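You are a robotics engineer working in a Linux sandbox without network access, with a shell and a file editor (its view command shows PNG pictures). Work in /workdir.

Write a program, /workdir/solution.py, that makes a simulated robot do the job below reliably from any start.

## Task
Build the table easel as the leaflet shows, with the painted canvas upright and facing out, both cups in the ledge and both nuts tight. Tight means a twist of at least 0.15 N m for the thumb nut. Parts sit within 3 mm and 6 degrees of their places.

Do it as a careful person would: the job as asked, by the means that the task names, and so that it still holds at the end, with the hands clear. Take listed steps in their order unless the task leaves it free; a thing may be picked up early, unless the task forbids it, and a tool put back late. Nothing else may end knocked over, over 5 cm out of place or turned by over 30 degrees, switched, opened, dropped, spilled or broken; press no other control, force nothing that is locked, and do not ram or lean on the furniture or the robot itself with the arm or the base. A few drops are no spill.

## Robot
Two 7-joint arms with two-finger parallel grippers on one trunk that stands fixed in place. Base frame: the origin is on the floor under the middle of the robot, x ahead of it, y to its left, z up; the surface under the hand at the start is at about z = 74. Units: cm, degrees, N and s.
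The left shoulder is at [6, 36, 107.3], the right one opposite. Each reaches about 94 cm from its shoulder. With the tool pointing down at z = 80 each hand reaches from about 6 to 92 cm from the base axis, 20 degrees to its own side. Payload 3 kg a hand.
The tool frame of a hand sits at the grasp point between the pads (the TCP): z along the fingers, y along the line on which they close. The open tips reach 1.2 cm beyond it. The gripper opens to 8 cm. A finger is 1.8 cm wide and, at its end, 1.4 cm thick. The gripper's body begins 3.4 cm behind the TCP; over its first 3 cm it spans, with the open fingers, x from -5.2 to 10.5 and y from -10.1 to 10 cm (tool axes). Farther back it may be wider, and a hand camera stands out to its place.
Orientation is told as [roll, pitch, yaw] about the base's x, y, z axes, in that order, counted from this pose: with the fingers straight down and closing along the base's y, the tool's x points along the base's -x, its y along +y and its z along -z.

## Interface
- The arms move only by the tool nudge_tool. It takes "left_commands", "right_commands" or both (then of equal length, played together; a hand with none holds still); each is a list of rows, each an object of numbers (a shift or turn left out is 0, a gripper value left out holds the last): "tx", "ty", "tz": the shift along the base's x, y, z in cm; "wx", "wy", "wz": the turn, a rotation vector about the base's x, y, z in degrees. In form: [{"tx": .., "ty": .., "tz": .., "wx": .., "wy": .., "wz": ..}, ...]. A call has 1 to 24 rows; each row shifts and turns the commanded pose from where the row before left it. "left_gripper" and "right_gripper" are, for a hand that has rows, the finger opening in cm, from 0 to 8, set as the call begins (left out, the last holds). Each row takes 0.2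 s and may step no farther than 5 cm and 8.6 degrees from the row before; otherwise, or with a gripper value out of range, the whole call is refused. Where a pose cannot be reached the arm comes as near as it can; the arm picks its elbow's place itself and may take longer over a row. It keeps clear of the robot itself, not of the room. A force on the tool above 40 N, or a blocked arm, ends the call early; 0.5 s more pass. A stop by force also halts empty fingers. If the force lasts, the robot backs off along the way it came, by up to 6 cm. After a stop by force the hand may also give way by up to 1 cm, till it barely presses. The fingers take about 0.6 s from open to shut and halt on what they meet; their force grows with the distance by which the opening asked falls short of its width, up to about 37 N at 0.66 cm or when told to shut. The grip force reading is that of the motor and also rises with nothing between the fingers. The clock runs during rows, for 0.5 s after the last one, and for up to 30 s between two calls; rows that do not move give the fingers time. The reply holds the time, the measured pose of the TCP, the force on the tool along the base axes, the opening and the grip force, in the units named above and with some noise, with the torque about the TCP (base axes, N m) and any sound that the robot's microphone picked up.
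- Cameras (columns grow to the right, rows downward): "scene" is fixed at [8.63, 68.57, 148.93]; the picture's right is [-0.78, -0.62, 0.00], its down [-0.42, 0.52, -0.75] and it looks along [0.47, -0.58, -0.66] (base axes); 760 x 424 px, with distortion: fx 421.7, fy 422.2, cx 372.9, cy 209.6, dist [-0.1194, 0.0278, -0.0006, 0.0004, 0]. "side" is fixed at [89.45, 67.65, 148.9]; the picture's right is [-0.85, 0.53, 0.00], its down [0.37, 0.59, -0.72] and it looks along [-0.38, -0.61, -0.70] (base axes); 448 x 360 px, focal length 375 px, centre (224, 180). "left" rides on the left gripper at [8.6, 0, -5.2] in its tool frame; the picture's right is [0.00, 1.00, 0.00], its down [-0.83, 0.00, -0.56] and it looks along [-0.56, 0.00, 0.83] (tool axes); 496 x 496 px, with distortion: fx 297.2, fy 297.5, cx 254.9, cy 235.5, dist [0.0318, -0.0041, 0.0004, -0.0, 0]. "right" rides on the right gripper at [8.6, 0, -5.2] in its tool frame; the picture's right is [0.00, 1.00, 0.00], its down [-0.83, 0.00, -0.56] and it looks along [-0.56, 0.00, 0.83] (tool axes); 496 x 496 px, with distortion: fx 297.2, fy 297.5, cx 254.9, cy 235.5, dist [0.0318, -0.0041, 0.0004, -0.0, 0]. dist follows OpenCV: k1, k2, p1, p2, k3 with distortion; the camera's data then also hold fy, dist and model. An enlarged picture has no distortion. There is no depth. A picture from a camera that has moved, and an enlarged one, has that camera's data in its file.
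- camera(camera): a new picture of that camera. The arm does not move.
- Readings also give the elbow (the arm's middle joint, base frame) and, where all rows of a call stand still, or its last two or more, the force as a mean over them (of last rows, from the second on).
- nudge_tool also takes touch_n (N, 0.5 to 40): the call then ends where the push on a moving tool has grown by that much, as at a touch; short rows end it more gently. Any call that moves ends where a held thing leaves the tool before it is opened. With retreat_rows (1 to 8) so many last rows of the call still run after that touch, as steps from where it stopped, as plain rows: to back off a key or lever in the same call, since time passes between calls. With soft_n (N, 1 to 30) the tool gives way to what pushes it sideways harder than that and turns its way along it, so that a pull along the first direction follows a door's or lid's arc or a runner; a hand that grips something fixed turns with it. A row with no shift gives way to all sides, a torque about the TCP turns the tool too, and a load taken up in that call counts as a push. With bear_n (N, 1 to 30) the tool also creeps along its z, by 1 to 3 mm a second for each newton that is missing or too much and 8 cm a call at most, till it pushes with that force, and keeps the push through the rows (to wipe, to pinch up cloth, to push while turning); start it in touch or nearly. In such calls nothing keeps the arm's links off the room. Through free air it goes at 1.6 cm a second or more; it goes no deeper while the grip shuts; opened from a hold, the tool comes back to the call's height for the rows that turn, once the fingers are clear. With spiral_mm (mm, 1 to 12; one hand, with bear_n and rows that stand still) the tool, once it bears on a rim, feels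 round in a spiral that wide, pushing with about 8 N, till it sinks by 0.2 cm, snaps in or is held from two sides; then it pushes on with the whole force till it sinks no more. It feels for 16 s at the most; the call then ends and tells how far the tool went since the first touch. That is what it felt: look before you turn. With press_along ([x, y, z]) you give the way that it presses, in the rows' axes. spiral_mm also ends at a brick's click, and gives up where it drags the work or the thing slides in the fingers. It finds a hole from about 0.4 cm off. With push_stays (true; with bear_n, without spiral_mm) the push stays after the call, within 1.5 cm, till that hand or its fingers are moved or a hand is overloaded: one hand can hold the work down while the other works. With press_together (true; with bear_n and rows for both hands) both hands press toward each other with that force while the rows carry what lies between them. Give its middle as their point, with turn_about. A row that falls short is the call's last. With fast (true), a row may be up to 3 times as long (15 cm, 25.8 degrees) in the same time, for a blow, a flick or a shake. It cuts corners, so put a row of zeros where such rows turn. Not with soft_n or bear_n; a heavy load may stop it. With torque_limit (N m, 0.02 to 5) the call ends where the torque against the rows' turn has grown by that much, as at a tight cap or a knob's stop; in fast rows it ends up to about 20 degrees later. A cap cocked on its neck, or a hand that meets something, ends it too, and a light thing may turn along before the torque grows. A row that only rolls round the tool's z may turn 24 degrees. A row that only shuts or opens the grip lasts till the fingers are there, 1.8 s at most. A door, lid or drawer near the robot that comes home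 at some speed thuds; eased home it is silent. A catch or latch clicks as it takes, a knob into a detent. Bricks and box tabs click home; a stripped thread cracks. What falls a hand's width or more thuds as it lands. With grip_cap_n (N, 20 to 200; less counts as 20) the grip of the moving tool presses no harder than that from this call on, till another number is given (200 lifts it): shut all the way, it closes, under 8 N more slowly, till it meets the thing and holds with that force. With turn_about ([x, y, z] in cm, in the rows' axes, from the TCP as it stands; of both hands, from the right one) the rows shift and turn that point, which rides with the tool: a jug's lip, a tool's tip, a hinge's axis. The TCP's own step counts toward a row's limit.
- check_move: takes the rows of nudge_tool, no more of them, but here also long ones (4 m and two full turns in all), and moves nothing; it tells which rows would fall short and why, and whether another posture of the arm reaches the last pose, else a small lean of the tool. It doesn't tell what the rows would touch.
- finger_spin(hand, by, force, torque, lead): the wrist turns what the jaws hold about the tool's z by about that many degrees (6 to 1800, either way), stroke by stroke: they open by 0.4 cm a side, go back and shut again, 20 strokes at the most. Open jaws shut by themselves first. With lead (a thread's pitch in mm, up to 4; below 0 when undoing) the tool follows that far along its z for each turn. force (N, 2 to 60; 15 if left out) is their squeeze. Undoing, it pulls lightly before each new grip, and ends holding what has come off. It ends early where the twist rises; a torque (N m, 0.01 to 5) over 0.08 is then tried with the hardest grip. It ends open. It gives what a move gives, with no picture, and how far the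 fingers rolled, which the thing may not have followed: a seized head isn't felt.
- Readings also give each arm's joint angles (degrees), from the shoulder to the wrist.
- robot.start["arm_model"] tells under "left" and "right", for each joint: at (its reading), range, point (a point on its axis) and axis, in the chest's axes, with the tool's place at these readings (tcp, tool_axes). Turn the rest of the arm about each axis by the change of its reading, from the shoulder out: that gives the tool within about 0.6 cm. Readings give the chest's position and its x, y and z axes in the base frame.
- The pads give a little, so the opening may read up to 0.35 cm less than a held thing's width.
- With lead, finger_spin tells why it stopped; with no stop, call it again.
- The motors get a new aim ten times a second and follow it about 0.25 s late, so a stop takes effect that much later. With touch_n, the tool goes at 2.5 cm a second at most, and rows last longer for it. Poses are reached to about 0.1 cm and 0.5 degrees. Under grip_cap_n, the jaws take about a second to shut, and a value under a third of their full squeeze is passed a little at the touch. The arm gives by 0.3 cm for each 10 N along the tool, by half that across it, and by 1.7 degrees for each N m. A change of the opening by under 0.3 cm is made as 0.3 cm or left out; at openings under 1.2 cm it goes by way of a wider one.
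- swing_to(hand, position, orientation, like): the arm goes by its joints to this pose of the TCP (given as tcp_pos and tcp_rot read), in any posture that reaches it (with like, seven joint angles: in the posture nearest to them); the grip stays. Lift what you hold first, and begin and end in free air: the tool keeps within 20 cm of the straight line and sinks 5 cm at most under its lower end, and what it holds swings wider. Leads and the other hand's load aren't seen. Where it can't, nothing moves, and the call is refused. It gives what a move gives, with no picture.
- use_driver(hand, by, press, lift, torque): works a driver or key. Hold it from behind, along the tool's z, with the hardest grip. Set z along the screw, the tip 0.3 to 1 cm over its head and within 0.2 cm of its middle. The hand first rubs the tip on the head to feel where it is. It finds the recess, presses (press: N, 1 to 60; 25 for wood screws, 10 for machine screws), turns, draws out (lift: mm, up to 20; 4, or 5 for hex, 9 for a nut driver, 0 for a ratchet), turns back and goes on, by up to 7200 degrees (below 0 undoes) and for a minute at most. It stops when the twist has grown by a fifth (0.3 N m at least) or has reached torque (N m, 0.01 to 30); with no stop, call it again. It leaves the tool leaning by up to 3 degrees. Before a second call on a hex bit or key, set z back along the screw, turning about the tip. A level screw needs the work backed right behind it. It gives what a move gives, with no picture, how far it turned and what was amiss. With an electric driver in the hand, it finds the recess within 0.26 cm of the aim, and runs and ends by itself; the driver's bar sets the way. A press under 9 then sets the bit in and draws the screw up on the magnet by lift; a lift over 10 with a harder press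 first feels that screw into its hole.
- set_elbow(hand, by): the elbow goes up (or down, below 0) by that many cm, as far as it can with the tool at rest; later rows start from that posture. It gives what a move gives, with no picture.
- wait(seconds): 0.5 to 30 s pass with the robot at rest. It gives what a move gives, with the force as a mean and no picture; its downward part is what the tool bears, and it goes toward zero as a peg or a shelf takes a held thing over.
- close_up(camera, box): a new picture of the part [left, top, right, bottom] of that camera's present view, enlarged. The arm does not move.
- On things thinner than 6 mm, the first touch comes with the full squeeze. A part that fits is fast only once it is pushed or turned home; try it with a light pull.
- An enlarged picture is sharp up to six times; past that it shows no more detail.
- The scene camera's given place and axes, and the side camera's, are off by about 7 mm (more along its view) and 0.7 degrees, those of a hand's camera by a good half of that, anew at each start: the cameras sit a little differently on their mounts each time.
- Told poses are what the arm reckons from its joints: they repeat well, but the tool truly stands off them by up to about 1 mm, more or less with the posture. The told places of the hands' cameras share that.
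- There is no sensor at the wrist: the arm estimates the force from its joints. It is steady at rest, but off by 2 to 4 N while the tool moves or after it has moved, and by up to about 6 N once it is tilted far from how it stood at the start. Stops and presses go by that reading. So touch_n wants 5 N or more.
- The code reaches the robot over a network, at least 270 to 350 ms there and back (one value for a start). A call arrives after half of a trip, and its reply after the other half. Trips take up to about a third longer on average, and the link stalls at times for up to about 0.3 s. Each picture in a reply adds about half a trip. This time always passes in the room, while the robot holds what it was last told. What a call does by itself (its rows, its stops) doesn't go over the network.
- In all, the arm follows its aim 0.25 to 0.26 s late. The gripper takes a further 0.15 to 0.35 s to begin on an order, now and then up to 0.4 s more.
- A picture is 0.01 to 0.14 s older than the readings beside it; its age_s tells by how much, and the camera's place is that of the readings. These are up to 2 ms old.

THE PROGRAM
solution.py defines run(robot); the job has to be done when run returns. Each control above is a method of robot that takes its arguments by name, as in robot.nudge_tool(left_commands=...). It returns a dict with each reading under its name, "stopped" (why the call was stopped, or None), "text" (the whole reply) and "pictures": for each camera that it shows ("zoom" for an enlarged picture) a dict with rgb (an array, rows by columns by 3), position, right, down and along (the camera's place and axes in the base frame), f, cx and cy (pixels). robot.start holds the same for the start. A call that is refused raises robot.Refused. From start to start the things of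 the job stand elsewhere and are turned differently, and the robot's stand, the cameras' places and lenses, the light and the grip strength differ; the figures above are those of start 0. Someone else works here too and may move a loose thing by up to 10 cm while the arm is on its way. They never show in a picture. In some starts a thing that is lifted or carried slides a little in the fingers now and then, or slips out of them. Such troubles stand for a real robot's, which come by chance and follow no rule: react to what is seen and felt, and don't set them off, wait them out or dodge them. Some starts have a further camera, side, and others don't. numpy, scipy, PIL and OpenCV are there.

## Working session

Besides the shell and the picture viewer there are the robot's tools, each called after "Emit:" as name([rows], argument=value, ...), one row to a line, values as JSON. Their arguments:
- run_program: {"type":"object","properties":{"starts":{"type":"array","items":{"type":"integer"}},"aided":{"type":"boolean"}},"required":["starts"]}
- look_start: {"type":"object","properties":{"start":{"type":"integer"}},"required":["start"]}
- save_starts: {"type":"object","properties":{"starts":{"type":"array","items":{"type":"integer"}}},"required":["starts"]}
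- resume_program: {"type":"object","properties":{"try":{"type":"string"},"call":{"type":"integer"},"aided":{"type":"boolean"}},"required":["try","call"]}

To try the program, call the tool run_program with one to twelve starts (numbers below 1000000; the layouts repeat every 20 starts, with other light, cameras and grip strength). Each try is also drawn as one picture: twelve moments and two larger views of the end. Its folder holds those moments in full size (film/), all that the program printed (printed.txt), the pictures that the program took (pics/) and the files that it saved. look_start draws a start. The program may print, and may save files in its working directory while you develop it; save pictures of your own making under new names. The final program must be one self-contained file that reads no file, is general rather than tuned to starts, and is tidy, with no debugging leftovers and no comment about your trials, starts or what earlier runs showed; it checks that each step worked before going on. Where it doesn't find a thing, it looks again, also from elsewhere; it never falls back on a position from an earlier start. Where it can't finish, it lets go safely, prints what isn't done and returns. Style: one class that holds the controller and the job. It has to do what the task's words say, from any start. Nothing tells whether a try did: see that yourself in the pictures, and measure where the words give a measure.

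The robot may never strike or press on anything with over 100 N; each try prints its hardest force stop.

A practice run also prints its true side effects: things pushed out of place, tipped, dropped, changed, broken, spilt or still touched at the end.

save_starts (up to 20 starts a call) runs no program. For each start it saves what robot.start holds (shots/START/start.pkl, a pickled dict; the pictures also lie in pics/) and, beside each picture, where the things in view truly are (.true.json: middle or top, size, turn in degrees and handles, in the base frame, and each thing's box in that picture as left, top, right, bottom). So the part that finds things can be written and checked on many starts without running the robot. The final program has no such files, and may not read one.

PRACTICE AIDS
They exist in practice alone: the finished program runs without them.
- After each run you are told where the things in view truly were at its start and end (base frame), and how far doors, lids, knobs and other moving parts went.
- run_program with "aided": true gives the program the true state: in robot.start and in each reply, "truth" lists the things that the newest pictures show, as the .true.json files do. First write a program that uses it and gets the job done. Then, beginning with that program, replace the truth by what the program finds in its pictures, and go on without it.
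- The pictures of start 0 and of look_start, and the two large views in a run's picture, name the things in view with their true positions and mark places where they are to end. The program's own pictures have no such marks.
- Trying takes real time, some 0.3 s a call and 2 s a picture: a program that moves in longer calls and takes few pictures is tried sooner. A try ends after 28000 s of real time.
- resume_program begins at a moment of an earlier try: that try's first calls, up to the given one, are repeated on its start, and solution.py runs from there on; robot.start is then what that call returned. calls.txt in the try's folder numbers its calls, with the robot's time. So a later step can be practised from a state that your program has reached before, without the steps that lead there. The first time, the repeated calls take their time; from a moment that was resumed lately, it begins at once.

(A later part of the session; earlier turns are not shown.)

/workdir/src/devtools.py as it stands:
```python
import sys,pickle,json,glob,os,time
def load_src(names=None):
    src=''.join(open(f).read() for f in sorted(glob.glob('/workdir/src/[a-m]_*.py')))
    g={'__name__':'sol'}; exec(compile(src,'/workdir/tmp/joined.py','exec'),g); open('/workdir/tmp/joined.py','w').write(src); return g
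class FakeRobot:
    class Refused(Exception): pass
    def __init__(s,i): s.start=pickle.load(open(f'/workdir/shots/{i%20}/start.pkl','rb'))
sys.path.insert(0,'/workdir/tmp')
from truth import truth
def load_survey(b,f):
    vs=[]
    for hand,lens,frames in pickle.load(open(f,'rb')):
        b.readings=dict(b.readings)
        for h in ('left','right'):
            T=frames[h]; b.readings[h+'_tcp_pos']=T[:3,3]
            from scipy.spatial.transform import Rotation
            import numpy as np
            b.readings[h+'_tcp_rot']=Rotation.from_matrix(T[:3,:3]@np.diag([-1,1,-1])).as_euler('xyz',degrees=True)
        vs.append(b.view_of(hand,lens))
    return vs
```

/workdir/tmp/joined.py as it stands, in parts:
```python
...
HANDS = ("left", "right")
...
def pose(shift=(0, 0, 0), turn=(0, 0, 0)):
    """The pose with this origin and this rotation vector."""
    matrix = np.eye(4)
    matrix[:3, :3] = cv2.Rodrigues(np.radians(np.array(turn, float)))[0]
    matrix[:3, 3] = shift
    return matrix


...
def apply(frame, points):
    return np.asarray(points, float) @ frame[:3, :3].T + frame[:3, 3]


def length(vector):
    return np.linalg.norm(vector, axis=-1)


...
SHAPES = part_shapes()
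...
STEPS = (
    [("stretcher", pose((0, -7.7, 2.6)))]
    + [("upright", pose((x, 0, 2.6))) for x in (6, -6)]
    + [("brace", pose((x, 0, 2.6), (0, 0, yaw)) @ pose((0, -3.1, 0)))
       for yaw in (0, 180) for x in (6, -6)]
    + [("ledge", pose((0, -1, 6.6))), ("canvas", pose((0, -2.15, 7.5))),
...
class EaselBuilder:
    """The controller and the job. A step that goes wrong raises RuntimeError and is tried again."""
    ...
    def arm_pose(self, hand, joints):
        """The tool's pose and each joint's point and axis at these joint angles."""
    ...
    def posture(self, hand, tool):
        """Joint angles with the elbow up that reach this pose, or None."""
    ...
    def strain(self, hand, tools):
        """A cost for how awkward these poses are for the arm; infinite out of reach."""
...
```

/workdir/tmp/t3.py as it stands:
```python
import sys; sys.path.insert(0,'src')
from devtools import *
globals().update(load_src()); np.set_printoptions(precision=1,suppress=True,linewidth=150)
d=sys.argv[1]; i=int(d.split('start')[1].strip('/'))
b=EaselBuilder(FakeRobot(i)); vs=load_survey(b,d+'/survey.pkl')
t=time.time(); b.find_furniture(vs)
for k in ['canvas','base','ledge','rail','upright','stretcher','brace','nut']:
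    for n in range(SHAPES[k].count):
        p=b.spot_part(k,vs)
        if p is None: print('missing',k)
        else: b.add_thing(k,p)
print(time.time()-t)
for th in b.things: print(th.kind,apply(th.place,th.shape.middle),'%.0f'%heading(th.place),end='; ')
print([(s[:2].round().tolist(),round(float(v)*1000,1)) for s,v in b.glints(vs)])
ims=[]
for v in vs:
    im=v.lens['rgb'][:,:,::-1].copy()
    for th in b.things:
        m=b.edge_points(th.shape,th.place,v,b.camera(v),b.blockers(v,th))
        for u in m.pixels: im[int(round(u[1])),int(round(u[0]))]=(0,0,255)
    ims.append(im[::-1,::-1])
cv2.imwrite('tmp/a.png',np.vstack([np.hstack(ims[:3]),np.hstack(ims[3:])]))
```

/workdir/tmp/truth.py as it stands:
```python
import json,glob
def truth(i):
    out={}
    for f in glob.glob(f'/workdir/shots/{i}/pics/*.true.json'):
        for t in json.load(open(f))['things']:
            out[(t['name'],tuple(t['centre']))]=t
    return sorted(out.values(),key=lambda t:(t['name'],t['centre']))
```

View /workdir/tmp/a.png

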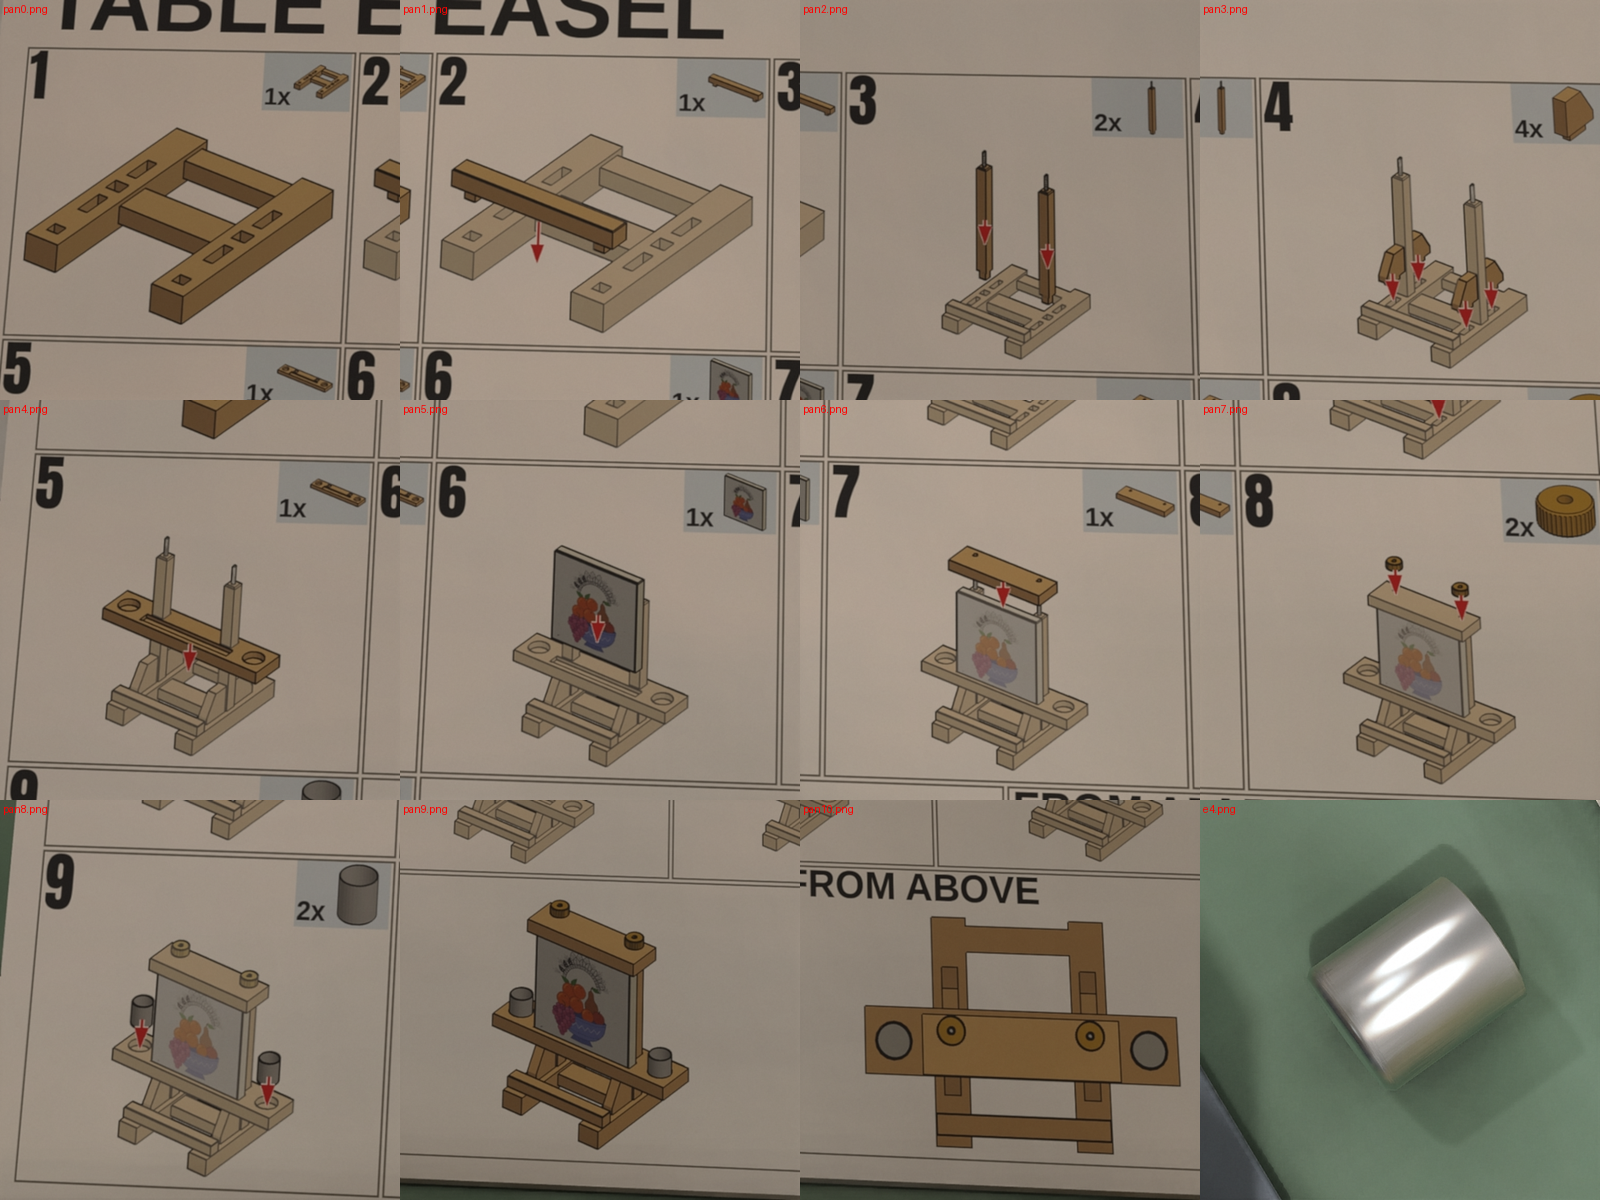

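```bash
cd /workdir && python3 -m cProfile -s cumtime tmp/t3.py runs/009_start10 2>&1 | grep -v "^board" | head -40; nproc; python3 -c "import cv2,numpy,scipy;print(cv2.__version__,numpy.__version__,scipy.__version__,cv2.getNumThreads())"
```

```text
38.86842155456543
         3672684 function calls (3656531 primitive calls) in 41.199 seconds

   Ordered by: cumulative time

   ncalls  tottime  percall  cumtime  percall filename:lineno(function)
    397/1    0.006    0.000   41.219   41.219 {built-in method builtins.exec}
        1    0.027    0.027   41.219   41.219 t3.py:1(<module>)
       13    0.008    0.001   36.511    2.809 joined.py:863(spot_part)
       29    0.394    0.014   26.910    0.928 joined.py:800(matches)
     1842   15.237    0.008   15.237    0.008 {filter2D}
       14    0.009    0.001   10.053    0.718 joined.py:823(best_guess)
       61    0.244    0.004   10.019    0.164 joined.py:676(fit)
     1843    1.073    0.001    9.677    0.005 joined.py:786(peaks)
    58858    0.100    0.000    5.286    0.000 fromnumeric.py:51(_wrapfunc)
     1371    0.376    0.000    4.231    0.003 joined.py:601(edge_points)
      122    2.347    0.019    3.863    0.032 joined.py:648(best_alignment)
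     1843    0.014    0.000    3.853    0.002 _filters.py:1874(maximum_filter)
     1843    0.098    0.000    3.839    0.002 _filters.py:1735(_min_or_max_filter)
     2588    3.545    0.001    3.545    0.001 {method 'argsort' of 'numpy.ndarray' objects}
     4418    0.072    0.000    3.495    0.001 _filters.py:1678(maximum_filter1d)
     2575    0.023    0.000    3.463    0.001 fromnumeric.py:1129(argsort)
     4418    3.293    0.001    3.293    0.001 {built-in method scipy.ndimage._nd_image.min_or_max_filter1d}
     2742    1.218    0.000    3.032    0.001 joined.py:584(hidden)
       57    0.005    0.000    2.518    0.044 __init__.py:1(<module>)
        1    0.003    0.003    2.356    2.356 joined.py:834(find_furniture)
       30    0.126    0.004    1.857    0.062 joined.py:750(plans)
   291435    1.654    0.000    1.654    0.000 {method 'reduce' of 'numpy.ufunc' objects}
     1844    0.035    0.000    1.306    0.001 numeric.py:625(argwhere)
    79514    0.125    0.000    1.175    0.000 joined.py:47(length)
     1260    0.204    0.000    1.151    0.001 joined.py:624(edge_profiles)
        1    0.000    0.000    1.097    1.097 devtools.py:2(load_src)
        1    0.000    0.000    1.074    1.074 joined.py:1(<module>)
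     1948    0.150    0.000    1.064    0.001 joined.py:793(resting)
    79514    0.470    0.000    1.035    0.000 _linalg.py:2623(norm)
     3215    0.013    0.000    1.002    0.000 fromnumeric.py:2018(nonzero)
     3215    0.964    0.000    0.964    0.000 {method 'nonzero' of 'numpy.ndarray' objects}
    490/5    0.005    0.000    0.900    0.180 <frozen importlib._bootstrap>:1349(_find_and_load)
    489/5    0.003    0.000    0.900    0.180 <frozen importlib._bootstrap>:1304(_find_and_load_unlocked)
    470/5    0.003    0.000    0.899    0.180 <frozen importlib._bootstrap>:911(_load_unlocked)
2
4.12.0 2.3.5 1.16.1 2
```

```bash
cd /workdir && python3 - <<'E'
import sys; sys.path.insert(0,'tmp')
from truth import truth
import numpy as np
for i in range(20):
    T=truth(i)
    def g(n): return [t for t in T if t['name']==n]
    s=f'{i}: '
    for n,k in [('easel base','B'),('canvas ledge','L'),('clamp rail','R'),('painted canvas','C'),('front stretcher','S'),('thumb nut','N'),('dipper cup','U')]:
        s+=k+' '+' '.join('(%.0f,%.0f,%.1f|%d%s)'%(*t['centre'],t['yaw'],'' if t['tilt']==0 else ' t%d'%t['tilt']) for t in g(n))+' '
    print(s)
E
```

```text
0: B (57,11,76.2|-178) L (59,38,75.8|76) R (57,-14,75.8|-88) C (65,-15,82.4|-88) S (50,29,75.8|-88 t90) N (49,-13,75.5|-3) (50,-5,75.5|57) U (60,-29,76.6|96) (73,-15,75.5|96 t90) 
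1: B (73,7,76.1|-101 t1) L (68,34,75.8|-80) R (62,-14,75.8|-90) C (71,-15,82.4|-90) S (57,29,75.8|-90 t90) N (54,-3,75.5|63) (59,-3,75.5|-85) U (42,-1,75.7|-15) (60,-32,76.6|70) 
2: B (65,17,76.2|-90) L (71,45,75.8|113) R (66,-4,75.8|-90) C (74,-5,82.4|-90) S (61,39,75.8|-90 t90) N (59,-2,75.5|90) (59,4,75.5|90) U (48,22,76.6|78) (69,-18,76.6|59) 
3: B (58,9,76.1|-92 t1) L (54,33,75.8|-91) R (50,-14,75.8|-91) C (58,-15,82.4|-91) S (45,30,75.8|-91 t90) N (42,-4,75.5|-147) (42,-14,75.5|-78) U (35,1,76.6|-85) (41,-38,75.5|-4 t90) 
4: B (63,18,76.2|97) L (71,43,75.8|28) R (59,-7,75.8|-90) C (68,-7,82.4|-90) S (54,37,75.8|-90 t90) N (51,-6,75.5|-155) (54,4,75.5|-86) U (44,10,76.6|-46) (56,-25,76.6|-121) 
5: B (45,22,76.2|-88) L (57,51,75.8|56 t5) R (47,0,75.8|-88) C (55,0,82.4|-88) S (40,44,75.8|-88 t90) N (39,8,75.5|92) (40,-1,75.5|-112) U (41,-15,76.6|35) (53,-11,76.6|-77) 
6: B (55,7,76.2|171) L (61,34,75.8|-106) R (52,-15,75.8|-95) C (60,-16,82.4|-95) S (50,29,75.8|-95 t90) N (43,-7,75.5|5) (45,-13,75.5|85) U (37,1,76.6|-170) (44,-24,76.6|-159) 
7: B (48,17,76.1|-88 t1) L (70,46,75.8|-68) R (62,-5,75.8|-89) C (70,-5,82.4|-89) S (55,39,75.8|-89 t90) N (54,-5,75.5|-3) (55,3,75.5|91) U (59,-17,76.6|-84) (69,-16,76.6|25) 
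8: B (60,12,76.2|-93) L (66,38,75.8|-93) R (60,-9,75.8|-93) C (68,-10,82.4|-93) S (57,34,75.8|-93 t90) N (54,-9,75.5|-100) (54,1,75.5|-48) U (45,17,76.6|-34) (57,-22,76.6|167) 
9: B (52,22,76.2|-91) L (65,52,75.8|-129) R (53,0,75.8|-91) C (61,-0,82.4|-91) S (48,44,75.8|-91 t90) N (45,1,75.5|13) (48,10,75.5|161) U (46,-5,76.6|70) (58,-15,76.6|-86) 
10: B (60,12,76.2|-90) L (74,39,75.7|65 t6) R (62,-9,75.8|-90) C (70,-10,82.4|-90) S (56,34,75.8|-90 t90) N (48,6,75.5|-43) (55,0,75.5|-7) U (39,9,75.5|93 t91) (76,6,75.7|18) 
11: B (54,23,76.2|-94) L (55,47,75.8|-90) R (50,1,75.8|-90) C (58,0,82.4|-90) S (45,44,75.8|-90 t90) N (43,3,75.5|90) (43,9,75.5|90) U (56,-15,76.6|-66) (67,11,75.5|-90 t91) 
12: B (44,18,76.2|-88) L (65,34,75.6|-77 t7) R (52,-4,75.8|-90) C (60,-4,82.4|-90) S (46,40,75.8|-90 t90) N (44,5,75.5|121) (45,-2,75.5|90) U (50,-16,76.6|-152) (65,2,76.1|24 t21) 
13: B (69,21,76.2|13) L (65,49,75.8|-100) R (62,0,75.8|-90) C (71,0,82.4|-90) S (57,44,75.8|-90 t90) N (49,18,75.5|47) (54,1,75.5|60) U (52,26,76.6|-153) (56,-23,75.5|-1 t90) 
14: B (46,12,76.2|-92) L (60,41,75.8|115) R (46,-9,75.8|-92) C (55,-10,82.4|-92) S (42,34,75.8|-92 t90) N (39,-7,75.5|88) (46,2,75.5|-4) U (46,-22,76.6|-55) (56,-21,76.6|133) 
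15: B (68,7,76.1|-172 t1) L (66,33,75.8|-77) R (61,-15,75.8|-89) C (70,-15,82.4|-89) S (55,28,75.8|-89 t90) N (49,3,75.5|158) (54,-13,75.5|91) U (54,-39,75.5|-3 t90) (63,-34,76.6|10) 
16: B (53,19,76.2|-88) L (67,46,75.7|110 t6) R (56,-2,75.8|-88) C (64,-2,82.4|-88) S (48,41,75.8|-88 t90) N (48,6,75.5|92) (49,1,75.5|65) U (40,20,76.6|-135) (56,-16,76.6|41) 
17: B (49,12,76.2|-92) L (64,38,75.7|-117 t6) R (50,-9,75.8|-92) C (58,-10,82.4|-92) S (46,34,75.8|-92 t90) N (42,-2,75.5|-33) (43,-7,75.5|88) U (42,-16,76.6|67) (46,-28,76.6|-27) 
18: B (58,24,76.1|-79 t1) L (55,49,75.8|-92) R (50,2,75.8|98) C (58,1,82.4|-92) S (46,46,75.8|-92 t90) N (43,4,75.5|88) (43,10,75.5|88) U (44,-16,76.6|-53) (54,-14,76.6|-81) 
19: B (46,22,76.2|-90) L (60,45,75.7|-178 t3) R (48,0,75.8|-90) C (56,0,82.4|-90) S (42,44,75.8|-90 t90) N (40,2,75.5|90) (40,8,75.5|90) U (27,16,75.7|-2) (46,-12,76.6|54) 
```

```bash
cd /workdir && cat > tmp/t4.py <<'E'
import sys; sys.path.insert(0,'src')
from devtools import *
globals().update(load_src()); np.set_printoptions(precision=1,suppress=True,linewidth=150)
b=EaselBuilder(FakeRobot(0))
print({k:np.round(v,2).tolist() for k,v in b.arms['left'].items()})
for site in [(41,25),(52,10),(60,20),(60,10)]:
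  B=pose((*site,74.9),(0,0,-90))
  for kind,seat in STEPS[3:7]:
    for hand in HANDS:
      tool=B@seat@SHAPES['brace'].grasps[0].frame
      q=b.posture(hand,tool)
      if q is None: print(site,seat[:2,3],hand,'none'); continue
      _,P,_=b.arm_pose(hand,q)
      line=np.concatenate([np.linspace(P[3],P[5],20),np.linspace(P[5],P[6],5)])
      ups=np.concatenate([apply(B,np.linspace((x,0,3),(x,0,25.2),30)) for x in(6,-6)])
      print(site,seat[:2,3],hand,q.round(),'d=%.1f'%length(line[:,None]-ups).min(),'strain %.2f'%b.strain(hand,[tool]))
E
python3 tmp/t4.py
```

```text
Traceback (most recent call last):
  File "/workdir/tmp/t4.py", line 5, in <module>
    print({k:np.round(v,2).tolist() for k,v in b.arms['left'].items()})
             ~~~~~~~~^^^^^
numpy._core._exceptions._UFuncOutputCastingError: Cannot cast ufunc 'multiply' output from dtype('float64') to dtype('bool') with casting rule 'same_kind'
```

```bash
cd /workdir && sed -i "s/^print({k:np.round.*/print(b.arms['left'])/" tmp/t4.py && python3 tmp/t4.py
```

```text
{'at': [18.12, 10.03, 5.09, 105.05, -1.0, 64.94, 23.58], 'range': [[-164.0, 164.0], [-99.0, 99.0], [-164.0, 164.0], [6.0, 174.0], [-164.0, 164.0], [-33.0, 179.0], [-209.0, 119.0]], 'point': [[6.0, 36.0, 0.0], [6.0, 36.0, 0.0], [11.23, 34.29, 31.12], [18.69, 31.08, 29.69], [53.84, 15.91, 20.9], [53.84, 15.91, 20.9], [61.91, 12.39, 10.21]], 'axis': [[0.0, 0.0, -1.0], [0.3111, 0.9504, 0.0], [-0.1655, 0.0542, -0.9847], [0.3929, 0.9195, -0.0155], [-0.8305, 0.362, 0.4233], [0.3997, 0.9167, 0.0003], [-0.0004, -0.0001, 1.0]], 'slides': [False, False, False, False, False, False, False], 'tcp': [61.92, 12.39, 0.21], 'tool_axes': [[-1.0, -0.0004, -0.0004], [-0.0004, 1.0, 0.0001], [0.0004, 0.0001, -1.0]]}
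(41, 25) [ 6.  -3.1] left none
(41, 25) [ 6.  -3.1] right [100.  45. -37. 115. -27.  18.  99.] d=9.1 strain 0.59
(41, 25) [-6.  -3.1] left none
(41, 25) [-6.  -3.1] right [ 90.  56. -26.  86. -23.  34.  94.] d=9.1 strain 0.35
(41, 25) [6.  3.1] left [  15.   26.    5.  127.   11.   61. -168.] d=8.0 strain 0.32
(41, 25) [6.  3.1] right [  40.   58.   13.   70.   15.   77. -138.] d=9.1 strain 0.13
(41, 25) [-6.   3.1] left [   5.   23.    1.  133.    3.   59. -177.] d=7.6 strain 0.47
(41, 25) [-6.   3.1] right none
(52, 10) [ 6.  -3.1] left [ 93.  43. -50. 142. -11. -14.  69.] d=9.1 strain 1.61
(52, 10) [ 6.  -3.1] right [ 94.  45. -47. 131. -19.  -4.  80.] d=9.1 strain 0.89
(52, 10) [-6.  -3.1] left none
(52, 10) [-6.  -3.1] right [ 87.  48. -37. 110. -23.  13.  86.] d=9.1 strain 0.37
(52, 10) [6.  3.1] left [  22.   47.    8.   88.   11.   76. -157.] d=8.1 strain 0.08
(52, 10) [6.  3.1] right [  27.   55.    9.   75.   12.   81. -151.] d=9.1 strain 0.09
(52, 10) [-6.   3.1] left [  14.   40.    5.  101.    8.   73. -166.] d=7.5 strain 0.05
(52, 10) [-6.   3.1] right none
(60, 20) [ 6.  -3.1] left [ 65.  39. -37. 140.  -1. -22.  42.] d=9.1 strain 1.63
(60, 20) [ 6.  -3.1] right [ 76.  51. -33. 103. -20.  12.  77.] d=9.1 strain 0.33
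(60, 20) [-6.  -3.1] left none
(60, 20) [-6.  -3.1] right [ 71.  63. -24.  74. -19.  30.  77.] d=9.1 strain 0.24
(60, 20) [6.  3.1] left [  14.   54.    5.   76.    6.   84. -164.] d=6.8 strain 0.05
(60, 20) [6.  3.1] right none
(60, 20) [-6.   3.1] left [   7.   48.    2.   85.    3.   81. -173.] d=6.0 strain 0.02
(60, 20) [-6.   3.1] right none
(60, 10) [ 6.  -3.1] left [ 77.  45. -42. 130. -10. -11.  60.] d=9.1 strain 0.94
(60, 10) [ 6.  -3.1] right [ 79.  47. -40. 120. -16.  -1.  70.] d=9.1 strain 0.51
(60, 10) [-6.  -3.1] left [ 61.  38. -35. 142.   0. -24.  38.] d=9.1 strain 1.77
(60, 10) [-6.  -3.1] right [ 75.  53. -32.  99. -20.  14.  77.] d=9.1 strain 0.32
(60, 10) [6.  3.1] left [  21.   63.    7.   60.    8.   90. -157.] d=6.4 strain 0.18
(60, 10) [6.  3.1] right none
(60, 10) [-6.   3.1] left [  13.   52.    4.   78.    6.   84. -166.] d=6.6 strain 0.04
(60, 10) [-6.   3.1] right none
```

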